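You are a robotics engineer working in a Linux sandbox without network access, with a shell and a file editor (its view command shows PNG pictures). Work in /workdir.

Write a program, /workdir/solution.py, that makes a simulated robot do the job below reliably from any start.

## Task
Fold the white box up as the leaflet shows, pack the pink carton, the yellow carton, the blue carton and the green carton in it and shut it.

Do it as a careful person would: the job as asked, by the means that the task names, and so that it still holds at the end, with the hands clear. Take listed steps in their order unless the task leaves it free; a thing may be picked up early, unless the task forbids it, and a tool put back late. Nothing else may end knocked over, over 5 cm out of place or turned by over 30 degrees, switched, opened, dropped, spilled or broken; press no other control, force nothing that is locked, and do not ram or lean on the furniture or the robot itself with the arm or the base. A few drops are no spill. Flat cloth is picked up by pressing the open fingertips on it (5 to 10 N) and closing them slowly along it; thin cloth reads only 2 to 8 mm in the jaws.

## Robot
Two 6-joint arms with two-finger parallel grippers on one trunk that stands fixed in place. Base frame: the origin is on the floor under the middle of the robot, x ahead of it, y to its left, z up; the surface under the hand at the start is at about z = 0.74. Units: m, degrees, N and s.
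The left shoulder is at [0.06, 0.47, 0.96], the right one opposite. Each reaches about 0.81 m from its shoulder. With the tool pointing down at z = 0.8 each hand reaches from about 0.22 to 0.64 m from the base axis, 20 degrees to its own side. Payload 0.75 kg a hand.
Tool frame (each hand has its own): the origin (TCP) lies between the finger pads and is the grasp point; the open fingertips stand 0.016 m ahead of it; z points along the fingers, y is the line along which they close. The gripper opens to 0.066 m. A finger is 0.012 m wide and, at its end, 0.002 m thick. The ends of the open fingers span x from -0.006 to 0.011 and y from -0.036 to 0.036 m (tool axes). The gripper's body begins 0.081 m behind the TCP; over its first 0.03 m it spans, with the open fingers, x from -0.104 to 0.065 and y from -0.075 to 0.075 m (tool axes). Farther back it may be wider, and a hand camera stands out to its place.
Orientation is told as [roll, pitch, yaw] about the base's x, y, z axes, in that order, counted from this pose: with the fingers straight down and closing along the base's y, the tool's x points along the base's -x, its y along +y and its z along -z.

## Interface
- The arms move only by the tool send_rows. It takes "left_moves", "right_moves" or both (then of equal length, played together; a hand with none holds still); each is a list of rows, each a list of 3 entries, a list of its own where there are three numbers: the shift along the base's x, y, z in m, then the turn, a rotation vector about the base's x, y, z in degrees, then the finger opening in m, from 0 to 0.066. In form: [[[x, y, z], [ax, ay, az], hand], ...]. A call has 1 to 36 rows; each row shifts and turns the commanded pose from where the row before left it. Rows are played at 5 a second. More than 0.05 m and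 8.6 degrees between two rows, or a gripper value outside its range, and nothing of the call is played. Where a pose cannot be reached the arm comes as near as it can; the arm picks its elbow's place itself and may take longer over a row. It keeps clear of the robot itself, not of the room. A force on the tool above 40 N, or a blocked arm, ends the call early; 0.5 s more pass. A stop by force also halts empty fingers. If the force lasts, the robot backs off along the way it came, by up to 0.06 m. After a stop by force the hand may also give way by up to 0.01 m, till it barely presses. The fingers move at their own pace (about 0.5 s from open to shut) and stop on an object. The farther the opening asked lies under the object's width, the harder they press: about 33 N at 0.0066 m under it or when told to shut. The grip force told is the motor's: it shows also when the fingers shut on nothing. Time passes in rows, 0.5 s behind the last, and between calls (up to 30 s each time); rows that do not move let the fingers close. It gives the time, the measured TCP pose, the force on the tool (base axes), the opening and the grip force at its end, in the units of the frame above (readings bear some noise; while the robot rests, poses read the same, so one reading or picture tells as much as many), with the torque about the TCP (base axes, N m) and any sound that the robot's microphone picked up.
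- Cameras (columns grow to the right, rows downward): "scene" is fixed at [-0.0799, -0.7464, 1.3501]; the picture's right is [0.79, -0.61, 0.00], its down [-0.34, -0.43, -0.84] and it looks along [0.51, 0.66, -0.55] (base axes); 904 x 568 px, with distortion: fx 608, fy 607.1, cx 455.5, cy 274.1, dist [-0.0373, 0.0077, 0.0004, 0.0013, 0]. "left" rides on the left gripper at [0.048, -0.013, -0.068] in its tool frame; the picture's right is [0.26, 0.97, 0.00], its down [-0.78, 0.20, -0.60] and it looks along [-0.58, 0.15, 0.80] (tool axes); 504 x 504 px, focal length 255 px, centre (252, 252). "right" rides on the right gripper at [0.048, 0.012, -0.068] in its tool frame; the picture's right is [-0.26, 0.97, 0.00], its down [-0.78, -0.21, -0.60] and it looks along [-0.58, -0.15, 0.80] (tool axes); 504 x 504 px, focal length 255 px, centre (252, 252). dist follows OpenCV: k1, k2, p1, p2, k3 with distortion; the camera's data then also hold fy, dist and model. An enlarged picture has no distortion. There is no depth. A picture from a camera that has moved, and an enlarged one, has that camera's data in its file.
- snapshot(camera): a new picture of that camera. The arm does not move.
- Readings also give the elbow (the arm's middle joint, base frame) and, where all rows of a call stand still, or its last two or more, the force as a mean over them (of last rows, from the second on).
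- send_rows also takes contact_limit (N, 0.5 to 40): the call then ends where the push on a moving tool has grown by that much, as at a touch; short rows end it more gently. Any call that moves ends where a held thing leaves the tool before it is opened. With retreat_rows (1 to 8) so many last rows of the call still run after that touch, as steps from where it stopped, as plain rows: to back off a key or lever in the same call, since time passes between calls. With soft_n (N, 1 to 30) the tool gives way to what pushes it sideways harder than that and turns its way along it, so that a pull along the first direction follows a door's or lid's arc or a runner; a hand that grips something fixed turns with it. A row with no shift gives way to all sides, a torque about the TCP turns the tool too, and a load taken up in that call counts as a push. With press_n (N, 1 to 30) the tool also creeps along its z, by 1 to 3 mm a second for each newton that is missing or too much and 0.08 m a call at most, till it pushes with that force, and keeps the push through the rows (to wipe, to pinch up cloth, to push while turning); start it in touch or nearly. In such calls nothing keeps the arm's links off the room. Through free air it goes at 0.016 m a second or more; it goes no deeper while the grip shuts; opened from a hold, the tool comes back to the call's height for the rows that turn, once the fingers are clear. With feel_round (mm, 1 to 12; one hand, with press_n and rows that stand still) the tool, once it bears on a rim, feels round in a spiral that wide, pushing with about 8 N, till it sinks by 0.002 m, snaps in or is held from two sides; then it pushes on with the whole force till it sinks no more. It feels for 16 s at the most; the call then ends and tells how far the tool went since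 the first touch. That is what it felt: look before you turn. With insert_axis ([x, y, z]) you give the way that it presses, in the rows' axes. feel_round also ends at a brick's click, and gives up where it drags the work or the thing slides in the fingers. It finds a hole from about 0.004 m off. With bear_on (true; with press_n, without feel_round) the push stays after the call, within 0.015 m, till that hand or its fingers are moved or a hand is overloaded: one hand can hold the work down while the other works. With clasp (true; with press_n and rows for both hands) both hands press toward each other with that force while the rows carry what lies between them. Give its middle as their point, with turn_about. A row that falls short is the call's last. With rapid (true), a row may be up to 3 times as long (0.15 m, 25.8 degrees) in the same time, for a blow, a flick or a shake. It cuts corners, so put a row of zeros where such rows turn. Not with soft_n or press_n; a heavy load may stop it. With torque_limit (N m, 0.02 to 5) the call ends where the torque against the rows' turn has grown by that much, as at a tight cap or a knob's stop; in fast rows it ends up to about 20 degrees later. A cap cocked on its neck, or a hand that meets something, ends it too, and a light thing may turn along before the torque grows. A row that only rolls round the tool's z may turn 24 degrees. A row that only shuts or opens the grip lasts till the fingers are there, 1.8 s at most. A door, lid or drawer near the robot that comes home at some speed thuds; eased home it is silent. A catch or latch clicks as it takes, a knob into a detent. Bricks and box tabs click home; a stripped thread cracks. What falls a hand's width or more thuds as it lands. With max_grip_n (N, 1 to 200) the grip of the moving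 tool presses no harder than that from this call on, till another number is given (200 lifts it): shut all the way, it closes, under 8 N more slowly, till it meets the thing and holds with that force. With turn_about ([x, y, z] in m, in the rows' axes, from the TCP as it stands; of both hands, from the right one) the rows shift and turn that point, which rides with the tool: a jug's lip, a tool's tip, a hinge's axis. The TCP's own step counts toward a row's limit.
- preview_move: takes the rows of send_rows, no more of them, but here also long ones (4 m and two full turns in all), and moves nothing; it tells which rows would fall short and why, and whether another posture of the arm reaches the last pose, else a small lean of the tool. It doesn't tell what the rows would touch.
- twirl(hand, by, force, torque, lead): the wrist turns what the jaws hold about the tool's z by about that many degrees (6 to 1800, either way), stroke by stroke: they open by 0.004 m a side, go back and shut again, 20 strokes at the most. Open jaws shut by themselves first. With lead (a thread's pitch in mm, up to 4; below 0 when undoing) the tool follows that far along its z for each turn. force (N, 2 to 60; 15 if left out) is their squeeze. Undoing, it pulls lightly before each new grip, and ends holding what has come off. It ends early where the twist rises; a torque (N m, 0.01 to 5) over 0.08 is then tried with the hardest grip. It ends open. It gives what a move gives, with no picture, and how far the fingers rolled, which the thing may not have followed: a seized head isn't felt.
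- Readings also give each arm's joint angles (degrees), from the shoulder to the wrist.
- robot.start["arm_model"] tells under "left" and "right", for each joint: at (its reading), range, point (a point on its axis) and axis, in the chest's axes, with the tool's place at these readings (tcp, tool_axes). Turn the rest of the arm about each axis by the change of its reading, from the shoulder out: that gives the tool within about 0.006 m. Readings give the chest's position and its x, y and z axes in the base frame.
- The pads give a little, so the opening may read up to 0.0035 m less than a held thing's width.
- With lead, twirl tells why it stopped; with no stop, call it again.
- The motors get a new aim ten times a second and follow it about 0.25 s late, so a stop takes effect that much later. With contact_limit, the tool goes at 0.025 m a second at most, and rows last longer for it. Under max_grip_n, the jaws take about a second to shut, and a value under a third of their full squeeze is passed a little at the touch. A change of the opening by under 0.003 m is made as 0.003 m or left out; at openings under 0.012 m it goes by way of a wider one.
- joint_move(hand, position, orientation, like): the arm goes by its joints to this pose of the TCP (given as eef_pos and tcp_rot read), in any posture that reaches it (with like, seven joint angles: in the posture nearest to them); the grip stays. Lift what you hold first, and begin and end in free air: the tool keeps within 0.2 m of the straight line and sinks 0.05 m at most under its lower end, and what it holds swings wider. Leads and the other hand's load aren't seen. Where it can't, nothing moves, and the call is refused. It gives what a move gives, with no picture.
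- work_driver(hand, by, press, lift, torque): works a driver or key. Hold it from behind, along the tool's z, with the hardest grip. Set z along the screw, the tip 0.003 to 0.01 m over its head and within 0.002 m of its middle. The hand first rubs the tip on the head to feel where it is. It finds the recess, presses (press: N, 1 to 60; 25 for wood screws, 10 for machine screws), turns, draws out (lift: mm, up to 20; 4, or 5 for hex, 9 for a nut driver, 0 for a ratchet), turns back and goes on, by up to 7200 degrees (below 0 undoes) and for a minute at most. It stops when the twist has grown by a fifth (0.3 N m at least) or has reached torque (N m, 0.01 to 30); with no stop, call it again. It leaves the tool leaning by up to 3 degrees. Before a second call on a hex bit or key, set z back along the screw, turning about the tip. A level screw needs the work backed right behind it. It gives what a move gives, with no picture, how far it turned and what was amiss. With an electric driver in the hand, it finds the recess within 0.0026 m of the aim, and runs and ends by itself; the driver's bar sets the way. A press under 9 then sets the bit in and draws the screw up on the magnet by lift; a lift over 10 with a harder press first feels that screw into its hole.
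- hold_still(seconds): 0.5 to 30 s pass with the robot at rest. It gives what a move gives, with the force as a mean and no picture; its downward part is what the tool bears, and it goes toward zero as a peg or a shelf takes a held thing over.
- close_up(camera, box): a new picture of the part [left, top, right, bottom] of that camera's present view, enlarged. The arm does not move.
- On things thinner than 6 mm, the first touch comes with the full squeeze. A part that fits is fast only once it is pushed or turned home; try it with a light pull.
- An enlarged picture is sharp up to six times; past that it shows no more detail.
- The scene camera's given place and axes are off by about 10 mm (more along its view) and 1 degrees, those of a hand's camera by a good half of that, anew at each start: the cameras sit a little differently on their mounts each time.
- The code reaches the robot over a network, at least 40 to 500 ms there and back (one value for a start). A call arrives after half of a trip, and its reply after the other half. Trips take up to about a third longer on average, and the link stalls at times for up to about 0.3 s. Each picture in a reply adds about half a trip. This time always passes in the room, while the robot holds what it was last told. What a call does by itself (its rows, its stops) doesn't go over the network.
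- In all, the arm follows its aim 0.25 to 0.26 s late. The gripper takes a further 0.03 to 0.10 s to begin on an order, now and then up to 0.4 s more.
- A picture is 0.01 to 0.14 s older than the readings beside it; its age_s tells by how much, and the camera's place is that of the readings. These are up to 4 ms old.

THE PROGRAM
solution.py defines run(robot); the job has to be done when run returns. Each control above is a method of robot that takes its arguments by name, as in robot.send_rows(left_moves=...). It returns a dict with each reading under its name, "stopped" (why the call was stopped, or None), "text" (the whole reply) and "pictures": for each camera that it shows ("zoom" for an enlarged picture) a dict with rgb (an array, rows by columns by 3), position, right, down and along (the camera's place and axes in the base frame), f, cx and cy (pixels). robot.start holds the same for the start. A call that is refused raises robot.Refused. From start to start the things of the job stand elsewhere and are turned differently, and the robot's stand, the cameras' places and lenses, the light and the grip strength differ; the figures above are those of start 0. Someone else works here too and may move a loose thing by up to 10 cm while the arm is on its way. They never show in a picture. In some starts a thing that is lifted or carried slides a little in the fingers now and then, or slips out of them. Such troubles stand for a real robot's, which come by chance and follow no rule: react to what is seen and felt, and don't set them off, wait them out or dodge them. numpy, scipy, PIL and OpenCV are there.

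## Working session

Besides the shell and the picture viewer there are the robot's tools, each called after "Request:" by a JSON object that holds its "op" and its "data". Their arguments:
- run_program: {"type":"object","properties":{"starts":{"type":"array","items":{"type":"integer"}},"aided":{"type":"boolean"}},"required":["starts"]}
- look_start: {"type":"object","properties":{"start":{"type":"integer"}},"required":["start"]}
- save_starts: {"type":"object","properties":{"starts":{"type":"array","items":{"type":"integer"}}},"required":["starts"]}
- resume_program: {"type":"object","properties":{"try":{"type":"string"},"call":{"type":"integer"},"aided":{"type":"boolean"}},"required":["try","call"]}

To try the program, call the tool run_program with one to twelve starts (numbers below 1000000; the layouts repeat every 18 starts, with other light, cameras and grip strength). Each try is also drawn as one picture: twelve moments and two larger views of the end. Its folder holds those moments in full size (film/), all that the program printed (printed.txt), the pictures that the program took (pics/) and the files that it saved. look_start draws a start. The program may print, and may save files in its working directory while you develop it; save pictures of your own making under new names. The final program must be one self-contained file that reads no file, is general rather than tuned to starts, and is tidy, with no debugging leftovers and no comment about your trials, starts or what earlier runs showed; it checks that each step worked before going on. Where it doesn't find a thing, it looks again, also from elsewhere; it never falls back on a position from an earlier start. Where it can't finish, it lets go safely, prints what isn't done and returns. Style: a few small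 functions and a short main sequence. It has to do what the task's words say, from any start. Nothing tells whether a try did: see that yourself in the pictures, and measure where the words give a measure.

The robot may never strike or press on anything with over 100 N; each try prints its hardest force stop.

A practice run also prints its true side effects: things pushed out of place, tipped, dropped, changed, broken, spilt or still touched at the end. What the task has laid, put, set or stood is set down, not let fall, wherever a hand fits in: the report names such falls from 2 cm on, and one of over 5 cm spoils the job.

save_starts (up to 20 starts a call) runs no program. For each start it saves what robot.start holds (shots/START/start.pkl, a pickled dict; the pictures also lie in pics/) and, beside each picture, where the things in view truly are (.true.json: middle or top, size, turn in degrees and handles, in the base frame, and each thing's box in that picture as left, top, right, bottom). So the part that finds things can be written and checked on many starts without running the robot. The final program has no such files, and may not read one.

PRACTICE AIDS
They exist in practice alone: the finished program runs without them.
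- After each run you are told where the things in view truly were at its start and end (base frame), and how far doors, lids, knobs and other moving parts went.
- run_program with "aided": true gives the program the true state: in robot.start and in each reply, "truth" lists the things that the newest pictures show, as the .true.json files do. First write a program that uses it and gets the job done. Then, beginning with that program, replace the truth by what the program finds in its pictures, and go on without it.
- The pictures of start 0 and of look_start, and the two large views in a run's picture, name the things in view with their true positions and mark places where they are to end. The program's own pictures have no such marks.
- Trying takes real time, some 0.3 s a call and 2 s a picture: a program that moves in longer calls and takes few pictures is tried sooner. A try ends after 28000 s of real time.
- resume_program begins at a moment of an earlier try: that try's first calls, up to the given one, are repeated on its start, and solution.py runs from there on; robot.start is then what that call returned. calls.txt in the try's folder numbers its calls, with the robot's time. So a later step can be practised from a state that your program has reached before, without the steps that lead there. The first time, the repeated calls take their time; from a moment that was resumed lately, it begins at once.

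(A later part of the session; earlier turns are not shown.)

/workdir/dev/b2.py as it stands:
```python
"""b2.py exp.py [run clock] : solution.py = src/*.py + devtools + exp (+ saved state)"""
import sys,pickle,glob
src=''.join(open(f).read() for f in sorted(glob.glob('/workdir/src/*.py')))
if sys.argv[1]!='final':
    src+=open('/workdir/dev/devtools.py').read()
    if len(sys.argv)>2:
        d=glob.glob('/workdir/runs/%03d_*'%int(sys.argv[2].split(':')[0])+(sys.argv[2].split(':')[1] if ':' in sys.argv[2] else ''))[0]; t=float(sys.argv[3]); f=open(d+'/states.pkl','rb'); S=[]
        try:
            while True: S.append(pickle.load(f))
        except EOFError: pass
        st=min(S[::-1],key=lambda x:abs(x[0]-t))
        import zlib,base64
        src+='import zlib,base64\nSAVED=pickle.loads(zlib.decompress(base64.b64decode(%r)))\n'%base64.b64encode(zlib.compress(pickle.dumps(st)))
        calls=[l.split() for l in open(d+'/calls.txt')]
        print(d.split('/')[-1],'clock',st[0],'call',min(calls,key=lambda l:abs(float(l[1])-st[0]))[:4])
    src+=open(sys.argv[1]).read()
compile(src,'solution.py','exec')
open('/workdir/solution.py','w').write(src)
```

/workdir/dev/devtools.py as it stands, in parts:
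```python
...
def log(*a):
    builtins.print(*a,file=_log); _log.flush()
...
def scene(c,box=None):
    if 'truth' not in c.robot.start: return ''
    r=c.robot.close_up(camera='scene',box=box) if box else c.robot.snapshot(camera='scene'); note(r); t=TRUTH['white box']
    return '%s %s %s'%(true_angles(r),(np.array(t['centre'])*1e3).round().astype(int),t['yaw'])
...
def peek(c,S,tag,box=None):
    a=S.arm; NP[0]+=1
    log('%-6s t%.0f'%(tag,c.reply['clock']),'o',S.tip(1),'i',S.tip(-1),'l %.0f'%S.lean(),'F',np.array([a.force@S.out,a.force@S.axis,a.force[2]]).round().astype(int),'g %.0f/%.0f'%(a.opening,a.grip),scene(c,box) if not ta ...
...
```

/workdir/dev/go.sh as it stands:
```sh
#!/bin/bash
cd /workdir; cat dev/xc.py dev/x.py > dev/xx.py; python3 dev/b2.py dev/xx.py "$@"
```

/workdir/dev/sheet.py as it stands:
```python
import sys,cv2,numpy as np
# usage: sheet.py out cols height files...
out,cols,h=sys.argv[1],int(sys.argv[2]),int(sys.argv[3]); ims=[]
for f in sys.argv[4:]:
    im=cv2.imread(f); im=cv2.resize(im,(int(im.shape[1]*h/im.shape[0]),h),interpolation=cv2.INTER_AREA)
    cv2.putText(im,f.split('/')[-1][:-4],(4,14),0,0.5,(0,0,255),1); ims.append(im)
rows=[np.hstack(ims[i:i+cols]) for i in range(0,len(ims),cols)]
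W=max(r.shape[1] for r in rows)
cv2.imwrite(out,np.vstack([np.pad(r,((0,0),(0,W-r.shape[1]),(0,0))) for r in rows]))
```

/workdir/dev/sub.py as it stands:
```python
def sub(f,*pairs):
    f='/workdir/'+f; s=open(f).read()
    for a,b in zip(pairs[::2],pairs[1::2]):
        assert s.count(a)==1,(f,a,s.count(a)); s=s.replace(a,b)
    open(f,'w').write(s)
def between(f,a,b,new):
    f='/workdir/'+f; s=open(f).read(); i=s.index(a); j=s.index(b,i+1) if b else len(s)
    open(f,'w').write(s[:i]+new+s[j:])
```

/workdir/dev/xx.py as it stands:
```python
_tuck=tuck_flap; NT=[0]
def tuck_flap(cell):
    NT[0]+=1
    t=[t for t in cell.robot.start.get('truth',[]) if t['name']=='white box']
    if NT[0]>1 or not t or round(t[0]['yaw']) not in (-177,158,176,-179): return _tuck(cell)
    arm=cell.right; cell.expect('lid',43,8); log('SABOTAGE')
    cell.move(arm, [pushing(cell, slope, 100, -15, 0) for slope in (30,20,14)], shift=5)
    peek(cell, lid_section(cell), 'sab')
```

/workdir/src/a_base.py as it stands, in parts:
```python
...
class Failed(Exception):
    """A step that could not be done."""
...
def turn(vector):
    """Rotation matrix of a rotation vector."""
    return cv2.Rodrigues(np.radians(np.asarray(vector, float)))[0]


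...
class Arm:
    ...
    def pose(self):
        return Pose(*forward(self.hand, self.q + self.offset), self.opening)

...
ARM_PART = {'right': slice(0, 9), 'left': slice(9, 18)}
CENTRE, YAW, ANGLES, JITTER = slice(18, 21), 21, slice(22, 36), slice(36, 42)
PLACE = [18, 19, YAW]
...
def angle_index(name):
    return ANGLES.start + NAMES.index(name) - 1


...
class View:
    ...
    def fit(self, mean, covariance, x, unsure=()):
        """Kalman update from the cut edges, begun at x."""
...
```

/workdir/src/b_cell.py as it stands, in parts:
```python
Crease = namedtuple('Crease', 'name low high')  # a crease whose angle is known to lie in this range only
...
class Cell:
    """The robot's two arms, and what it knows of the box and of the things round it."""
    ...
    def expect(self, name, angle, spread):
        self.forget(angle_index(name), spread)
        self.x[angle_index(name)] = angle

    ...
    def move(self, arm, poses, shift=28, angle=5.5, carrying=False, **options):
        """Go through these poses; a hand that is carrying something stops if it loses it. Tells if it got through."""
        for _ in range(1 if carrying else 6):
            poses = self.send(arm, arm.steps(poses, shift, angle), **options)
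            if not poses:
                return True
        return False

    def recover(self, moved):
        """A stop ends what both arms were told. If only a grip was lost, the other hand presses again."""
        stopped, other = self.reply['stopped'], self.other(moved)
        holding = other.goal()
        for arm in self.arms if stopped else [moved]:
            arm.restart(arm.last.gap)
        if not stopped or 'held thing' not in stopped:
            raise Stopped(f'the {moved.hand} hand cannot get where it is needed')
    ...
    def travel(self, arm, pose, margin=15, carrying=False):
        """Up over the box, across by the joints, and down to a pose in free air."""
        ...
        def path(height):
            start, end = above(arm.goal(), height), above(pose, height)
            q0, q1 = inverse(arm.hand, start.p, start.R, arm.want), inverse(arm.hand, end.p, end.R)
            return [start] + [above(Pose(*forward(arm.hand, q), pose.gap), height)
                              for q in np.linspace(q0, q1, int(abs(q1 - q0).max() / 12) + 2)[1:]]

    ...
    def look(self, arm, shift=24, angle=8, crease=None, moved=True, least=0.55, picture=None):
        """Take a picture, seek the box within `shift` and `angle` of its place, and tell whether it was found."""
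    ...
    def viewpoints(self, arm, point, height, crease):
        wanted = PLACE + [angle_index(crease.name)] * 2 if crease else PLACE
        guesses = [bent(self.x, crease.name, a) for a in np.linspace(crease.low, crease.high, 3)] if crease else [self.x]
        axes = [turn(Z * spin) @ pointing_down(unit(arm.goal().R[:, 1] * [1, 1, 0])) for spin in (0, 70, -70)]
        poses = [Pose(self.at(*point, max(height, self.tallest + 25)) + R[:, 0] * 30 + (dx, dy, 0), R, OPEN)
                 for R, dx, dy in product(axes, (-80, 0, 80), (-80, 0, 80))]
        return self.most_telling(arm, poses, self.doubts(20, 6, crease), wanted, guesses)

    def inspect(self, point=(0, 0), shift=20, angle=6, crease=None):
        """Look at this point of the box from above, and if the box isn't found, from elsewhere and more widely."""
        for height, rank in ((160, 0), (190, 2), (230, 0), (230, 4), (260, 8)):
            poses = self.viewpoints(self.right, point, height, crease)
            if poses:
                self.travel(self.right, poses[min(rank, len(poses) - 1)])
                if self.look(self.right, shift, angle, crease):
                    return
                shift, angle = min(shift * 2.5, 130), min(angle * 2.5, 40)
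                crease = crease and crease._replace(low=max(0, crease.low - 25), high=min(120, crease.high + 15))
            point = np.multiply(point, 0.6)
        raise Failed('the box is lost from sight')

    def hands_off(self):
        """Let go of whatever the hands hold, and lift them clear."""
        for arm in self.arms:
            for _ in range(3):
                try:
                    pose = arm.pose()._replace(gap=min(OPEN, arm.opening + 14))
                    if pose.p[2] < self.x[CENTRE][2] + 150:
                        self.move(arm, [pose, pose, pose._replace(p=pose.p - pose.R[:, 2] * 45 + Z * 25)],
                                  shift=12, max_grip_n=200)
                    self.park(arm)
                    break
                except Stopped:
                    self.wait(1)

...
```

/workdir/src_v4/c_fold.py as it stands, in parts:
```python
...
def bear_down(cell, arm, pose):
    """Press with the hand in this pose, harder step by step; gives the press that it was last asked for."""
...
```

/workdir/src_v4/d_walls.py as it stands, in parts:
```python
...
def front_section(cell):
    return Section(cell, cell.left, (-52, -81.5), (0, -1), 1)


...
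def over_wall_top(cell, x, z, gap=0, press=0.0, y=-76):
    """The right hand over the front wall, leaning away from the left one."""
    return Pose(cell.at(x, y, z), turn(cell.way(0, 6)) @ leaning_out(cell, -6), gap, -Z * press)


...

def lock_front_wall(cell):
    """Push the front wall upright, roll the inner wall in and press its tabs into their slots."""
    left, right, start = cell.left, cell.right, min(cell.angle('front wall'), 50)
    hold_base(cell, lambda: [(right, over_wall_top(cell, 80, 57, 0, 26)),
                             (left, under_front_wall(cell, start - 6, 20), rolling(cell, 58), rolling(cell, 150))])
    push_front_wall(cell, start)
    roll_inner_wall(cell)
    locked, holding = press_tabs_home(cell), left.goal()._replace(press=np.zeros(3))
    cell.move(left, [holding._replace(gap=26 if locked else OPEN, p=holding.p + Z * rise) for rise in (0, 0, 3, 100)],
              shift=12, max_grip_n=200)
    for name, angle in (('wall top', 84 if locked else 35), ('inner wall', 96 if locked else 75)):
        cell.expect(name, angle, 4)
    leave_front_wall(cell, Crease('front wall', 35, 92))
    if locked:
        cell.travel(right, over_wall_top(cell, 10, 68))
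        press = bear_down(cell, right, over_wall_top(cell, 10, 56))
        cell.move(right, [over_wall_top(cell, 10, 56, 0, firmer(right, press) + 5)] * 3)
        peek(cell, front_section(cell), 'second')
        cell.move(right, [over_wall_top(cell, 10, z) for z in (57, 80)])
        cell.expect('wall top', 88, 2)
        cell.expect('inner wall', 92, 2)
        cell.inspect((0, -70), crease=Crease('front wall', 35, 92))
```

```bash
cd /workdir && for r in 081_start4 081_start17 081_start1 080_start9 080_start5; do echo == $r; grep -E "^g[0-9]|   right|SOUND|^second" runs/$r/log.txt | sed -E 's/ (l|r)(be|fe|s)=[-0-9.]+//g; s/o \[[^]]*\] i \[[^]]*\] l -?[0-9]+//' | cut -c1-150 | head -14; done
```

```text
== 081_start4
g30    t760  F [-4 -1  0] g 30/1 fw=90.5 iw=96.8 wt=68.4 [ 325 -104  742] -164.0
   right [ 1.1 -1.8  0.9] [ 2.   1.7 19.7] 45.17883582927721
g0     t763  F [2 1 0] g 8/26 fw=90.3 iw=109.1 wt=71.0 [ 325 -105  742] -165.0
   right [ 1.1 -2.3  0.7] [ 0.2  2.4 24. ] 46.0
   SOUND t765 [('heard', 'click, click')]
g20    t765  F [ 0 -1 -1] g 20/0 fw=90.5 iw=99.7 wt=79.4 [ 325 -105  742] -165.0
   right [ 1.4 -2.8 -0. ] [ 0.8  3.1 21.3] 46.0
second t781  F [ 0 -1 -1] g 66/0 fw=89.6 iw=99.4 wt=79.7 [ 324 -108  742] -167.0
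== 081_start17
g30    t720  F [-4 -2 -1] g 30/0 fw=90.5 iw=101.1 wt=67.3 [363 -59 742] 179.0
   right [ 2.4 -2.6  0. ] [ 4.4  8.7 16.6] 46.0
g0     t722  F [-2 -2  0] g 8/24 fw=90.4 iw=109.2 wt=70.9 [363 -59 741] 179.0
   right [ 2.2 -3.7 -0.5] [ 2.7  5.  20. ] 46.0
g20    t724  F [ 3  2 -1] g 20/0 fw=90.5 iw=103.9 wt=75.1 [363 -59 742] 179.0
   right [ 2.1 -4.  -0.9] [ 3.5  4.9 17.2] 46.0
   SOUND t726 [('heard', 'click, click')]
g30    t727  F [ 3  2 -1] g 30/0 fw=90.5 iw=99.5 wt=79.6 [363 -59 742] 179.0
   right [ 2.3 -4.4 -1.5] [ 3.1  4.2 20.7] 46.0
second t746  F [-1 -2  1] g 66/0 bw=-0.5 fw=89.5 iw=99.4 wt=79.7 [363 -60 742] 179.0
== 081_start1
g30    t810  F [-3 -2 -1] g 30/0 fw=89.8 iw=94.3 wt=65.2 [ 311 -108  742] -172.0
   right [ 2.6 -0.4  3. ] [ 1.2  0.8 22.4] 21.978760383493427
g0     t812  F [6 2 1] g 9/23 fw=90.0 iw=108.8 wt=71.3 [ 311 -109  742] -173.0
   right [ 2.9 -1.2  2.2] [-0.1 -1.2 22.6] 24.110932050759153
   SOUND t815 [('heard', 'click, click')]
g20    t815  F [0 0 0] g 20/0 fw=90.0 iw=98.8 wt=80.4 [ 311 -109  742] -173.0
   right [ 2.7 -1.4  1.4] [ 0.6 -0.3 23.4] 26.131697904460623
second t831  F [-1 -1  0] g 66/0 bw=-0.6 fw=89.5 iw=96.1 wt=83.1 [ 311 -109  742] -173.0
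== 080_start9
g30    t736  F [1 1 7] g 30/0 fw=90.1 iw=106.3 wt=69.3 [336 -60 741] -178.0
   right [ 0.3 -1.4  0.9] [ 0.4  2.5 27.9] 38.67254042492642
g0     t739  F [-1  0  8] g 9/22 fw=90.3 iw=109.1 wt=71.1 [338 -57 741] -177.0
   right [ 0.2 -1.9  0.6] [ 0.9  1.6 27.5] 37.46375700672509
   SOUND t742 [('heard', 'click, click')]
g20    t742  F [2 1 9] g 19/0 fw=90.5 iw=98.4 wt=80.7 [338 -57 741] -177.0
   right [ 0.3 -2.3 -0.5] [ 0.   0.1 26. ] 36.52703423587354
second t759  F [-1  0 -1] g 66/0 bw=-0.2 fw=89.5 iw=92.4 wt=87.0 [338 -57 742] -177.0
== 080_start5
g30    t790  F [ 0  0 -1] g 30/0 fw=90.5 iw=109.1 wt=68.9 [405 -57 742] -154.0
   right [-0.2 -1.4  0. ] [-0.7  1.  27. ] 36.423205326429795
g0     t793  F [-2  0  0] g 8/25 fw=90.4 iw=109.0 wt=71.2 [405 -58 742] -154.0
   right [-0.  -1.7 -0.2] [-0.6  0.8 27.2] 35.80665822169754
   SOUND t796 [('heard', 'click, click')]
g20    t796  F [-5 -1 -1] g 20/0 fw=90.5 iw=98.8 wt=80.4 [405 -58 742] -154.0
   right [ 0.3 -2.4 -1.3] [-0.8  2.4 25.2] 35.075632534374655
second t818  F [-2  0  0] g 66/0 fw=90.5 iw=91.5 wt=89.0 [405 -60 742] -155.0
```

```bash
cd /workdir && sed -n '/SHUT_LID/,$p' runs/081_start4/log.txt | sed -E 's/ (l|r)(be|fe|s)=[-0-9.]+//g' | cut -c1-200 | head -24; python3 dev/sheet.py pics/s.png 3 504 runs/081_start4/look11[1-5].jpg runs/081_start2/look099.jpg
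```

```text
SHUT_LID t1210 
SLIDE_BOX t1210 [319.6 -58.8 180. ] -> [ 330. -110.  180.] 
look106 r t1220 ok 0.74/49 [320.4 -58.5 739.9 180.1] err [4.4 1.5] 0 | fw=90 wt=88 iw=92 lf=71 llw=98 rlw=94 | true fw=89.6 iw=99.5 wt=79.6
look107 r t1231 ok 0.77/188 [ 332.1 -108.1  739.9  178.8] err [3.1 0.9] -0 | fw=90 wt=88 iw=92 lf=71 llw=97 rlw=94 | true iw=99.5 llw=97.5 rlw=94.5 wt=79.6
look108 l t1241 ok 0.86/113 [ 332.9 -106.7  740.   179.1] err [3.9 2.3] 0 | fw=89 wt=87 iw=92 lf=71 llw=97 rlw=94 | true fw=89.6 iw=99.5 lf=71.1 rlw=94.5 wt=79.6
pin [-0.8  4.5 14. ] [-4.2  3.7 -5.3]
look109 r t1246 ok 0.83/46 [ 333.3 -107.4  740.   178.7] err [4.3 1.6] -0 | fw=89 wt=87 iw=92 lf=69 llw=97 rlw=94 | true fw=90.5 iw=99.5 llw=97.5 lf=71.1 rlw=94.5 wt=79.6
lifted t1254 o [-114.6  179.3] i [-116.6  180.6] l 34 F [-3  2 -1] g 2/11 fw=90.4 iw=99.5 llw=97.5 l=14.1 lf=68.9 rlw=94.5 wt=79.6 [ 330 -109  742] 179.0
let go t1260 o [-176.8  130.4] i [-213.1  129.5] l -1 F [ 0  0 -2] g 36/0 fw=90.2 iw=99.5 llw=97.5 l=-0.7 lf=70.1 rlw=94.5 wt=79.6 [ 330 -110  741] 179.0
raised t1272 o [ -4.6 160.7] i [ -4.6 160.7] l -43 F [-2  1  0] g 0/26 bw=83.4 fw=90.1 iw=99.5 llw=97.5 l=10.2 lf=70.1 rlw=94.5 wt=79.6 [ 330 -110  742] 179.0
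SABOTAGE
sab    t1282 o [96.9 85.1] i [96.9 85.1] l -16 F [-1  1  3] g 0/25 fw=89.6 iw=99.7 llw=97.5 l=73.1 lf=59.6 rlw=94.5 wt=79.3 [ 333 -111  741] -179.0
PRINT Trying again: the lid has sprung open.
look111 r t1307 FAIL 0.37/386 [338.3 -94.7 740.  185. ] err [2.3 0.3] 0 | fw=90 wt=87 iw=92 bw=49 l=41 lf=69 llw=97 rlw=94 | true bw=48.2 iw=99.7 llw=97.4 l=41.6 lf=47.4 rlw=94.5 wt=79.3
look112 r t1311 FAIL 0.40/304 [339.9 -96.5 740.  184.7] err [ 3.9 -1.5] -0 | fw=89 wt=87 iw=92 bw=47 l=41 lf=69 llw=97 rlw=94 | true bw=48.2 llw=97.4 l=41.6 lf=47.4 rlw=94.5 wt=79.3
look113 r t1316 FAIL 0.42/361 [338.7 -94.2 740.  185.1] err [2.7 0.8] 0 | fw=90 wt=87 iw=92 bw=44 l=40 lf=69 llw=97 rlw=94 | true bw=48.2 iw=99.7 llw=97.4 l=41.6 lf=47.4 rlw=94.5 wt=79.3
look114 r t1320 FAIL 0.58/267 [338.1 -94.2 740.  185. ] err [2.1 0.8] -0 | fw=90 wt=87 iw=92 bw=39 l=45 lf=69 llw=97 rlw=93 | true bw=48.2 iw=99.7 llw=97.4 l=41.6 lf=47.4 rlw=94.5 wt=79.3
look115 r t1327 FAIL 0.48/133 [ 289.6 -100.1  740.   184.9] err [-46.4  -5.1] -0 | fw=88 wt=87 iw=92 bw=51 l=46 lf=69 llw=97 rlw=93 | true bw=48.2 iw=99.7 l=41.6 lf=47.4 rlw=94.5 wt=79.3
PRINT Not done: the box is lost from sight.
```

View /workdir/pics/s.png

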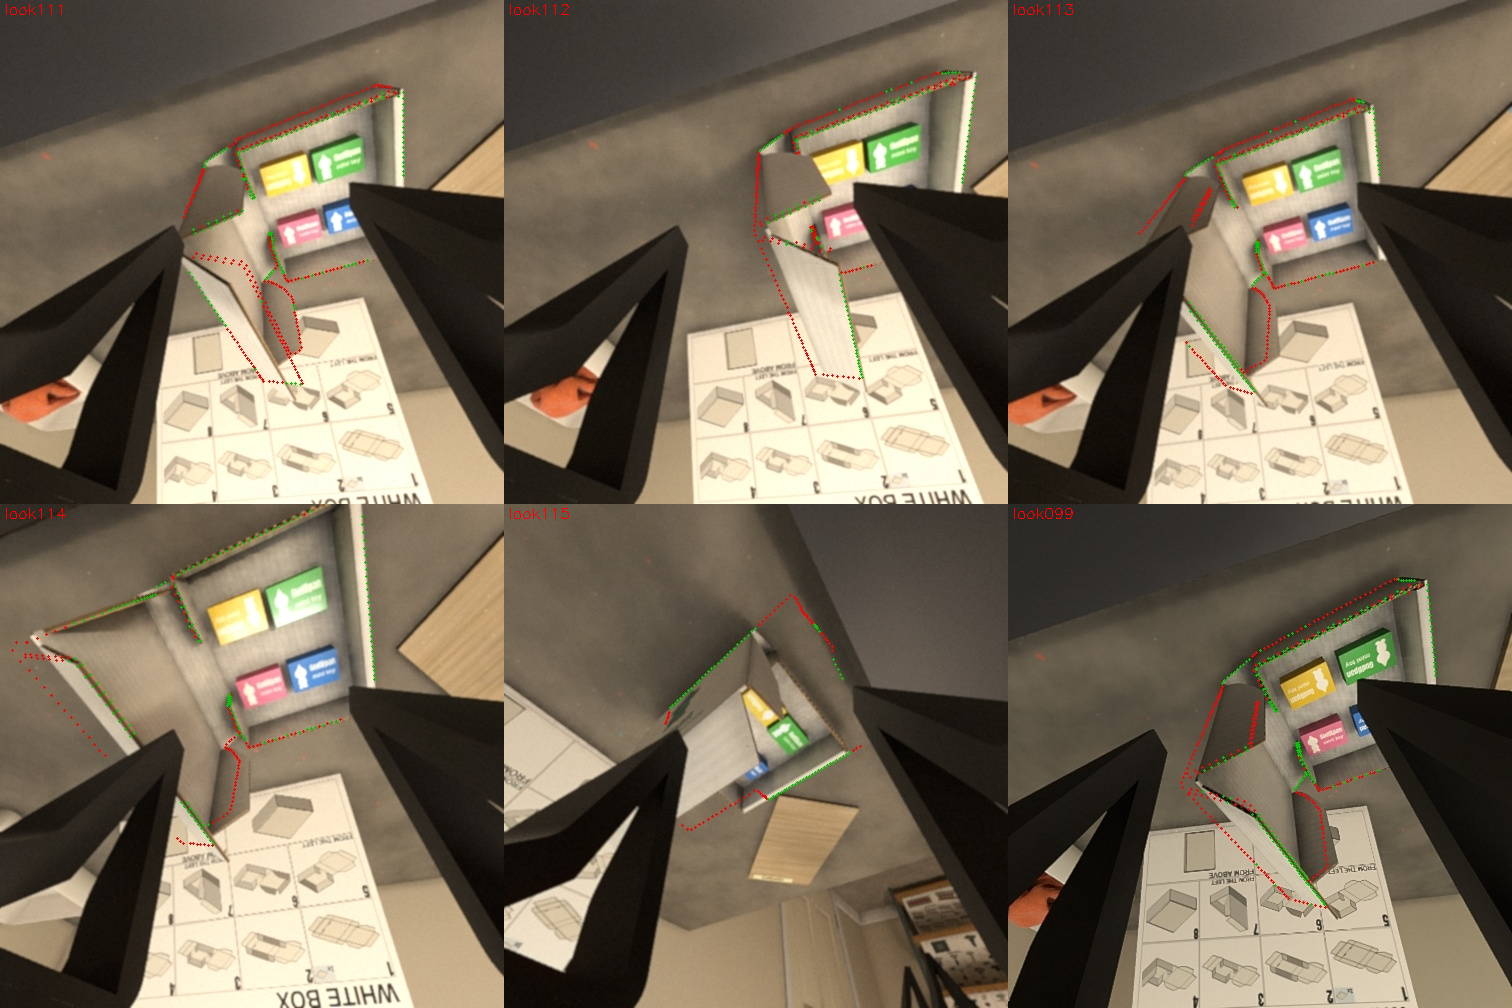

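```bash
cd /workdir && python3 - <<'E'
import sys; sys.path.insert(0,'dev')
from sub import *
sub('src/b_cell.py',
'''            return False
        self.x, self.covariance = self.fit.x, self.fit.covariance
        for each in self.arms:
            each.offset = self.x[ARM_PART[each.hand]][:6].copy()
        return True
''','''            return False
        self.adopt_fit()
        return True

    def adopt_fit(self):
        self.x, self.covariance = self.fit.x, self.fit.covariance
        for arm in self.arms:
            arm.offset = self.x[ARM_PART[arm.hand]][:6].copy()
''')
between('src/b_cell.py','    def inspect(','    def hands_off','''    def inspect(self, point=(0, 0), shift=20, angle=6, crease=None):
        """Look at this point of the box; then from elsewhere and more widely, till a fit is good or two agree."""
        wanted, doubtful = PLACE + ([angle_index(crease.name)] if crease else []), []
        for height, rank in ((160, 0), (190, 2), (230, 0), (230, 4), (260, 8)):
            poses = self.viewpoints(self.right, point, height, crease)
            if poses:
                self.travel(self.right, poses[min(rank, len(poses) - 1)])
                if self.look(self.right, shift, angle, crease):
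                    return
                if self.fit.share > 0.35:
                    if any(abs(self.fit.x - x)[wanted].max() < 4 for x in doubtful):
                        return self.adopt_fit()
                    doubtful.append(self.fit.x)
                shift, angle = min(shift * 2.5, 130), min(angle * 2.5, 40)
                crease = crease and crease._replace(low=max(0, crease.low - 25), high=min(120, crease.high + 15))
            point = np.multiply(point, 0.6)
        raise Failed('the box is lost from sight')

''')
E
grep -n -A4 "^g20" runs/081_start4/log.txt | cut -c1-160; grep -n -B2 -A3 "^second" runs/081_start4/log.txt | cut -c1-160; awk '$2>765 && $2<790' runs/081_start4/calls.txt | cut -c1-100
```

```text
133:g20    t765 o [7.3 8.4] i [-13.1   8. ] l -1 F [ 0 -1 -1] g 20/0 fw=90.5 iw=99.7 lbe=84.8 lfe=90.0 ls=88.8 rbe=86.9 rs=88.8 wt=79.4 [ 325 -105  742] -165.0
134-   right [ 1.4 -2.8 -0. ] [ 0.8  3.1 21.3] 46.0
135-look65 r t776 ok 0.83/228 [ 326.5 -107.6  740.1  193.6] err [2.5 0.4] 1 | fw=88 wt=84 iw=96 ls=89 lfe=90 lbe=85 rs=88 rfe=90 rbe=88 | true fw=89.6 iw=99.4 l
136-second t781 o [334.  222.3] i [295. 224.] l 2 F [ 0 -1 -1] g 66/0 fw=89.6 iw=99.4 lbe=84.8 lfe=89.6 ls=88.8 rbe=86.9 rs=88.8 wt=79.7 [ 324 -108  742] -167.0
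137-look66 r t784 ok 0.83/225 [ 326.6 -107.9  740.1  193.5] err [2.6 0.1] 1 | fw=88 wt=88 iw=92 ls=90 lfe=90 lbe=86 rs=89 rfe=90 rbe=88 | true fw=89.6 iw=99.4 l
134-   right [ 1.4 -2.8 -0. ] [ 0.8  3.1 21.3] 46.0
135-look65 r t776 ok 0.83/228 [ 326.5 -107.6  740.1  193.6] err [2.5 0.4] 1 | fw=88 wt=84 iw=96 ls=89 lfe=90 lbe=85 rs=88 rfe=90 rbe=88 | true fw=89.6 iw=99.4 l
136:second t781 o [334.  222.3] i [295. 224.] l 2 F [ 0 -1 -1] g 66/0 fw=89.6 iw=99.4 lbe=84.8 lfe=89.6 ls=88.8 rbe=86.9 rs=88.8 wt=79.7 [ 324 -108  742] -167.0
137-look66 r t784 ok 0.83/225 [ 326.6 -107.9  740.1  193.5] err [2.6 0.1] 1 | fw=88 wt=88 iw=92 ls=90 lfe=90 lbe=86 rs=89 rfe=90 rbe=88 | true fw=89.6 iw=99.4 l
138-FOLD_FLAP t784 left lid wing
139-look67 r t794 ok 0.85/95 [ 326.7 -106.9  740.1  193.8] err [2.7 1.1] 1 | fw=88 wt=88 iw=92 ls=91 lfe=90 lbe=86 rs=89 rfe=90 rbe=88 | true lbe=84.8 lfe=89.6 
398 765.1 s send_rows
399 765.2 s snapshot
400 768.3 s send_rows
401 772.1 s send_rows
402 773.1 s send_rows
403 775.5 s send_rows
404 775.6 s snapshot
405 777.6 s send_rows
406 778.6 s send_rows
407 779.4 s send_rows
408 780.6 s send_rows
409 780.7 s snapshot
410 781.7 s send_rows
411 784.0 s send_rows
412 784.1 s snapshot
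```

```bash
cd /workdir && cp dev/x.py dev/x_sab.py && cat > dev/x.py <<'E'
def run(robot):
    cell=Cell(robot); right=cell.right
    def rep(tag,pose):
        d=(right.pose().p-pose.p)@turn(Z*cell.x[YAW])
        s=scene(cell); log(tag,d,right.force,re.findall(r'(?:fw|iw|wt)=[\d.]+',s))
    for x,y in ((10,-76),(52,-75),(-52,-75)):
        cell.travel(right, over_wall_top(cell, x, 68,y=y)); rep('above',over_wall_top(cell,x,68,y=y))
        for press in (2,14,28,40,50,60,70,80):
            cell.move(right,[over_wall_top(cell,x,56,0,press,y)]*2); rep('%d/%d'%(x,press),over_wall_top(cell,x,56,y=y))
            if np.linalg.norm(right.force)>33: break
        cell.move(right, [over_wall_top(cell, x, z,y=y) for z in (57, 80)]); rep('off',over_wall_top(cell,x,80,y=y))
E
dev/go.sh 081:start4 775.6
```

```text
081_start4 clock 775.5 call ['403', '775.5', 's', 'send_rows']
```

Request:
{"op": "resume_program", "data": {"try": "081_start4", "call": 404, "aided": true}}

```text
start 4: the program ran to its end; ended at 806 s after 49 calls; force stops 0; side effects: none; picture: runs/082_start4/film.png
truly, at the start (base frame, m): white box middle [0.386, -0.185, 0.741], turned 176.0 degrees; pink carton middle [0.522, 0.24, 0.76], turned 136.0 degrees; white box inside top [0.386, -0.187, 0.743], turned 176.0 degrees; yellow carton middle [0.438, 0.232, 0.76], turned 126.0 degrees; blue carton middle [0.421, 0.149, 0.76], turned 129.0 degrees; green carton middle [0.337, 0.14, 0.76], turned 139.0 degrees; white box front wall middle [0.393, -0.077, 0.741], turned to -0.0 degrees (shut 90.0, open 0.0); white box right front ear middle [0.271, -0.069, 0.741], turned to -0.0 degrees (shut 90.0, open 0.0); white box wall top middle [0.396, -0.048, 0.741], turned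 to -0.0 degrees (shut 90.0, open 0.0); white box right side middle [0.263, -0.176, 0.741], turned to 0.0 degrees (shut 90.0, open 0.0); white box inner wall middle [0.398, -0.018, 0.741], turned to -0.0 degrees (shut 90.0, open 0.0); order board middle [0.437, 0.197, 0.744], turned 132.0 degrees; white box left front ear middle [0.516, -0.087, 0.741], turned to -0.0 degrees (shut 90.0, open 0.0); white box back wall middle [0.378, -0.293, 0.741], turned to -0.0 degrees (shut 90.0, open 0.0); white box right back ear middle [0.255, -0.284, 0.741], turned to 0.0 degrees (shut 90.0, open 0.0); white box left side middle [0.508, -0.194, 0.741], turned to 0.0 degrees (shut 90.0, open 0.0)
truly, at the end (base frame, m): white box middle [0.323, -0.109, 0.741], turned -166.0 degrees; pink carton middle [0.522, 0.24, 0.76], turned 136.0 degrees; white box inside top [0.324, -0.111, 0.743], turned -166.0 degrees; yellow carton middle [0.438, 0.232, 0.76], turned 126.0 degrees; blue carton middle [0.421, 0.149, 0.76], turned 129.0 degrees; green carton middle [0.337, 0.14, 0.76], turned 139.0 degrees; white box wall top middle [0.305, -0.033, 0.794], turned to 93.6 degrees (shut 90.0, open 0.0); white box left front ear middle [0.37, -0.017, 0.768], turned to 89.6 degrees (shut 90.0, open 0.0); white box inner wall middle [0.306, -0.037, 0.768], turned to 85.6 degrees (shut 90.0, open 0.0); white box front wall middle [0.304, -0.03, 0.768], turned to 89.5 degrees (shut 90.0, open 0.0); white box left side middle [0.417, -0.087, 0.768], turned to 89.8 degrees (shut 90.0, open 0.0); white box right front ear middle [0.24, -0.049, 0.768], turned to 89.6 degrees (shut 90.0, open 0.0); white box left back ear middle [0.408, -0.172, 0.768], turned to 84.8 degrees (shut 90.0, open 0.0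); white box right side middle [0.229, -0.132, 0.768], turned to 89.8 degrees (shut 90.0, open 0.0); white box right back ear middle [0.277, -0.203, 0.768], turned to 86.9 degrees (shut 90.0, open 0.0); white box back wall middle [0.349, -0.215, 0.741], turned to -0.0 degrees (shut 90.0, open 0.0)
truly, parts that move: white box front wall turns from 90 (shut) to 0 (open) degrees: -0 at the start, -2.6 to 90.7 on the way, 89.5 at the end; white box right front ear turns from 90 (shut) to 0 (open) degrees: -0 at the start, -12.3 to 153.8 on the way, 89.6 at the end; white box wall top turns from 90 (shut) to 0 (open) degrees: -0 at the start, -0.1 to 94.8 on the way, 93.6 at the end; white box right side turns from 90 (shut) to 0 (open) degrees: 0 at the start, 0 to 140.6 on the way, 89.8 at the end; white box inner wall turns from 90 (shut) to 0 (open) degrees: -0 at the start, -0 to 124.3 on the way, 85.6 at the end; white box left front ear turns from 90 (shut) to 0 (open) degrees: -0 at the start, -9.7 to 149.1 on the way, 89.6 at the end; white box back wall turns from 90 (shut) to 0 (open) degrees: -0 at the start, -1.6 to 0.2 on the way, -0 at the end; white box right back ear turns from 90 (shut) to 0 (open) degrees: 0 at the start, -12.3 to 154.2 on the way, 86.9 at the end
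```

```bash
cd /workdir; cut -c1-140 runs/082_start4/log.txt | head -40
```

```text
above [ 0.8  1.  -1.3] [ 1.3 -0.3  2. ] ['fw=89.6', 'iw=99.4', 'wt=79.7']
10/2 [0.2 0.9 1.1] [-1.6 -0.9  9.9] ['fw=89.5', 'iw=99.4', 'wt=79.7']
10/14 [0.1 0.5 1.1] [-2.4 -2.8 16.2] ['fw=89.5', 'iw=99.4', 'wt=79.7']
10/28 [-0.   1.2  1.1] [-1.  -2.6 22.2] ['fw=89.6', 'iw=99.3', 'wt=79.8']
10/40 [0.  1.5 0.9] [-0.1 -1.6 25.3] ['fw=89.6', 'iw=96.7', 'wt=82.5']
10/50 [-0.3  1.6  0.6] [ 1.3 -1.1 27.7] ['fw=89.7', 'iw=93.9', 'wt=85.4']
10/60 [-0.4  2.3 -0.1] [-0.3 -0.9 34.6] ['fw=90.2', 'iw=89.8', 'wt=90.6']
off [-1.4  1.4 -0.5] [-0.3 -0.3 -1.1] ['fw=89.5', 'iw=89.0', 'wt=90.2']
above [ 1.   0.1 -1.6] [0.7 0.6 1.1] ['fw=89.5', 'iw=89.0', 'wt=90.2']
52/2 [1.9 0.  0. ] [-0.4 -0.1  3.7] ['fw=89.5', 'iw=89.0', 'wt=90.2']
52/14 [ 1.7 -0.2 -0. ] [-0.5 -1.7 15.8] ['fw=89.5', 'iw=89.0', 'wt=90.2']
52/28 [1.5 0.1 0.1] [ 0.7 -0.3 21.9] ['fw=89.5', 'iw=89.0', 'wt=90.2']
52/40 [ 1.6  0.4 -0.1] [ 0.  -0.2 23.8] ['fw=89.7', 'iw=88.9', 'wt=91.6']
52/50 [ 1.5  0.5 -0.2] [ 1.1 -0.1 30.8] ['fw=89.7', 'iw=88.0', 'wt=92.5']
52/60 [ 1.3  0.6 -0.5] [ 0.2 -1.1 38.1] ['fw=89.7', 'iw=85.7', 'wt=94.8']
off [ 0.6 -3.6  0.4] [-0.4  0.  -1.4] ['fw=89.5', 'iw=85.8', 'wt=93.4']
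above [-0.6  0.7 -0.2] [-0.5  0.1  1. ] ['fw=89.5', 'iw=85.8', 'wt=93.4']
-52/2 [-0.6  0.6 -0.3] [-0.1 -1.5  2.7] ['fw=89.5', 'iw=85.8', 'wt=93.4']
-52/14 [-0.7  0.7 -0.4] [-1.  -0.2 13.8] ['fw=89.5', 'iw=85.8', 'wt=93.4']
-52/28 [-0.7  1.3 -0.4] [ 1.1 -0.3 19.1] ['fw=90.1', 'iw=85.8', 'wt=93.4']
-52/40 [-0.7  1.8 -0.4] [ 2.5  1.3 23.2] ['fw=90.5', 'iw=85.8', 'wt=93.9']
-52/50 [-0.8  1.8 -0.4] [ 2.4  0.4 30.9] ['fw=90.5', 'iw=85.7', 'wt=94.1']
-52/60 [-0.9  1.8 -0.4] [ 0.6 -0.3 37.6] ['fw=90.3', 'iw=85.5', 'wt=94.3']
off [-1.9 -1.3 -0.1] [ 0.1  0.6 -1.4] ['fw=89.5', 'iw=85.6', 'wt=93.6']
```

```bash
cd /workdir && python3 - <<'E'
import sys; sys.path.insert(0,'dev')
from sub import *
between('src/d_walls.py','''    if locked:
        cell.travel(right, over_wall_top(cell, 10, 68))''',None,'''    if locked:
        level_wall_top(cell)
''')
sub('src/d_walls.py','def lock_front_wall(cell):','''def level_wall_top(cell):
    """Drive the tabs all the way in, pressing nearly as hard as the robot allows."""
    arm = cell.right
    cell.travel(arm, over_wall_top(cell, 10, 68))
    press = bear_down(cell, arm, over_wall_top(cell, 10, 56))
    for _ in range(7):
        missing = 34 - np.linalg.norm(arm.force)
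        if missing < 2:
            break
        press = min(press + min(missing, 10), 70)
        cell.move(arm, [over_wall_top(cell, 10, 56, 0, press)] * 2)
    peek(cell, front_section(cell), 'second'); log('   right', press, arm.force)
    cell.move(arm, [over_wall_top(cell, 10, z) for z in (57, 80)])
    cell.expect('wall top', 89, 2)
    cell.expect('inner wall', 91, 2)
    cell.inspect((0, -70), crease=Crease('front wall', 35, 92))


def lock_front_wall(cell):''')
E
sed -n '/FOLD_FLAP t68/,/FOLD_FLAP t241/p' runs/081_start1/log.txt | cut -c1-190 | head -40; grep -B8 -A3 "STOP t797" runs/081_start2/log.txt | cut -c1-170
```

```text
FOLD_FLAP t68 left side
look15 r t72 ok 0.91/92 [ 270.2 -129.7  738.9  179.5] err [-0.8  0.3] 1 |  | true 
P33    t76 0 -1 o [56.5  0.3] i [-9.3  3.1] l 2.4 F [ 2  2 22] g 65.9/0
peel   t80   o [28.2 38.9] i [-7.7  3.7] l -44.4 F [ 2  3 19] g 50.3/0
look16 r t90 ok 0.94/129 [ 268.4 -132.   738.9  179.6] err [-0.6 -0. ] 1 | ls=15 | true ls=16.0
look17 r t94 ok 0.91/92 [ 267.9 -131.9  738.9  179.6] err [-1.1  0.1] 1 | ls=15 | true ls=16.0
P21    t97 0 -1 o [54.  -0.2] i [-11.8   3. ] l 2.8 F [-2 -2 22] g 65.9/1
   STOP t102 stopped in row 15 (right hand): the held thing left the tool; the commanded [] r [ 375.4 -133.9  760.1] [-1.8 -0.2  5.4]
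peel   t102   o [28.3 38.4] i [-6.2  3.9] l -45.0 F [-2  0  5] g 48.8/0
look18 r t112 ok 0.93/100 [ 263.4 -132.5  738.9  179.8] err [-0.6 -0.5] -0 | ls=31 | true ls=30.9
look19 r t116 ok 0.90/75 [ 262.7 -132.6  738.9  179.7] err [-1.3 -0.6] -0 | ls=31 | true ls=30.9
P33    t121 0 -1 o [49.8  0.5] i [-16.1   3.2] l 2.4 F [-1  0 26] g 65.9/0
   STOP t132 stopped in row 7 (right hand): the held thing left the tool; the commanded  [] r [ 350.9 -134.3  746.5] [0.8 1.2 4.3]
sw109/146/30 t132   o [-5.3 10.5] i [-11.1   4.6] l -45.5 F [1 1 4] g 8.2/1
look20 r t144 ok 0.91/87 [ 260.2 -131.6  738.9  180.1] err [-0.8 -0.6] 0 | ls=71 | true lbe=-1.3 lfe=-1.3 ls=71.7
look21 r t148 ok 0.91/88 [ 260.4 -131.4  738.9  180.2] err [-0.6 -0.4] 0 | ls=72 | true lbe=-1.3 lfe=-1.3 ls=71.7
P31    t153 0 -1 o [22.3  0.3] i [-43.5   3.3] l 2.6 F [ 0  0 22] g 65.9/0
   STOP t158 stopped in row 1 (right hand): the force on the tool passed its limit at 40 [] r [ 332.  -133.6  749.5] [0.8 0.9 1. ]
PRINT Trying again: the right hand cannot get where it is needed.
look22 r t168 ok 0.91/92 [ 233.8 -135.6  738.9  182.4] err [-0.2 -0.6] 0 | ls=71 | true lbe=-1.3 lfe=-1.2 ls=71.8
look23 r t173 ok 0.91/88 [ 234.1 -134.6  738.9  182.5] err [0.1 0.4] 1 | ls=72 | true lbe=-1.3 lfe=-1.2 ls=71.8
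P21    t177 0 -1 o [20.6  0.3] i [-44.8   3.8] l 3.0 F [-3 -4 22] g 65.5/0
   STOP t184  ["row 1 (row 1: the arm would meet the robot's body; short by 0.004 m and 0.0 degrees)"] r [ 303.1 -134.4  749.4] [ 5.7  0.6 17.7]
PRINT Trying again: the right hand cannot get where it is needed.
   STOP t185  ["row 3 (row 3: the arm would meet the robot's body; short by 0.01 m and 0.0 degrees)"] r [ 304.2 -136.7  752.8] [7.8 2.5 8. ]
   STOP t188  ["row 3 (row 3: the arm would meet the robot's body; short by 0.013 m and 0.0 degrees)"] r [ 302.9 -137.   756. ] [ 6.5 -0.3  6.1]
look24 r t200 ok 0.90/116 [ 227.8 -143.5  738.9  178.9] err [-0.2 -0.5] -0 | ls=76 | true lbe=-1.2 lfe=-1.2 ls=75.7
SLIDE_BOX t200 [ 227.8 -143.5  178.9] -> [ 250. -160.  180.] 
look25 r t207 ok 0.85/72 [ 228.1 -142.8  738.9  179. ] err [0.1 0.2] -0 | ls=75 | true lbe=-1.2 lfe=-1.2 ls=75.7
look26 r t216 ok 0.91/125 [ 253.3 -160.4  739.   179.5] err [-0.7 -0.4] 0 | ls=75 lbe=-2 | true lbe=-1.2 lfe=-1.2 ls=75.6
look27 r t218 ok 0.90/88 [ 253.8 -160.   739.   179.6] err [-0.2 -0. ] 1 | ls=75 lbe=-2 | true lbe=-1.2 lfe=-1.2 ls=75.6
P30    t223 0 -1 o [18.1  0. ] i [-47.7   3.4] l 2.9 F [-3 -1 23] g 65.9/0
sw142/146/36 t230   o [-18.1  17.8] i [-45.2   3.9] l -27.1 F [ 4  2 23] g 30.4/5
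look28 r t241 ok 0.89/91 [ 251.1 -161.4  739.   179.7] err [ 0.1 -0.4] -0 | ls=80 | true lbe=-0.5 lfe=-0.5 ls=80.9
FOLD_FLAP t241 right side
peel   t743   o [17.5 38.5] i [-16.7   4.2] l -45.1 F [ 5  1 14] g 48.5/4
look64 r t754 ok 0.91/140 [304.2 -86.  739.  177.8] err [-0.8 -3. ] -0 | fw=88 wt=88 iw=92 ls=89 lfe=90 lbe=88 llw=29 rs=88 rfe=90 rbe=88 | true lbe=86.2 llw=29.8 ls=88.9
look65 r t758 ok 0.77/107 [304.1 -85.8 739.  177.9] err [-0.9 -2.8] -0 | fw=87 wt=88 iw=92 ls=90 lfe=90 lbe=88 llw=29 rs=88 rfe=90 rbe=88 | true lbe=86.2 lfe=89.6 llw=29.
P14    t761 222 -1 o [42.   0.2] i [-22.7   3.5] l 2.9 F [-9 -3 21] g 64.8/0
sw154/161/43 t774   o [-16.5  11.1] i [-23.2   4.2] l -45.6 F [10  2 21] g 9.6/0
look66 r t784 ok 0.87/240 [299.4 -86.6 739.  177. ] err [-0.6 -2.6] -0 | fw=88 wt=88 iw=92 ls=89 lfe=90 lbe=87 llw=82 rs=88 rfe=90 rbe=87 | true lbe=86.2 lfe=89.6 llw=83.
look67 r t789 ok 0.78/129 [299.3 -86.4 739.  177.1] err [-0.7 -2.4] 0 | fw=88 wt=88 iw=92 ls=88 lfe=90 lbe=86 llw=82 rs=88 rfe=90 rbe=87 | true lbe=86.2 lfe=89.6 llw=83.1
P24    t793 222 -1 o [17.4  0.4] i [-47.6   3.3] l 2.5 F [ 2  2 22] g 65.1/0
   STOP t797 stopped in row 9 (right hand): the force on the tool passed its limit at 42 [] r [ 355.6 -312.   750.8] [-3.  -1.2  9.1]
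PRINT Trying again: the right hand cannot get where it is needed.
look68 r t808 ok 0.91/191 [298.  -86.  739.  176.7] err [-0. -2.] -0 | fw=89 wt=88 iw=92 ls=88 lfe=90 lbe=86 llw=82 rs=89 rfe=90 rbe=87 | true iw=95.7 lbe=86.2 llw=83.1 l
look69 r t810 ok 0.76/130 [297.7 -86.  739.  176.8] err [-0.3 -2. ] -0 | fw=89 wt=88 iw=92 ls=88 lfe=90 lbe=86 llw=82 rs=89 rfe=90 rbe=87 | true lbe=86.2 lfe=89.6 llw=83.
```

```bash
cd /workdir && cp dev/x_sab.py dev/x.py && dev/go.sh && export OMP_NUM_THREADS=1 OPENBLAS_NUM_THREADS=1 && timeout 500 python3 dev/mock.py 3 2>&1 | tail -3; grep -c . /tmp/mock/3/log.txt; grep PRINT /tmp/mock/3/log.txt | head
```

```text
calls 338 sim 792.0000000000329 real 36.671717405319214
91
```

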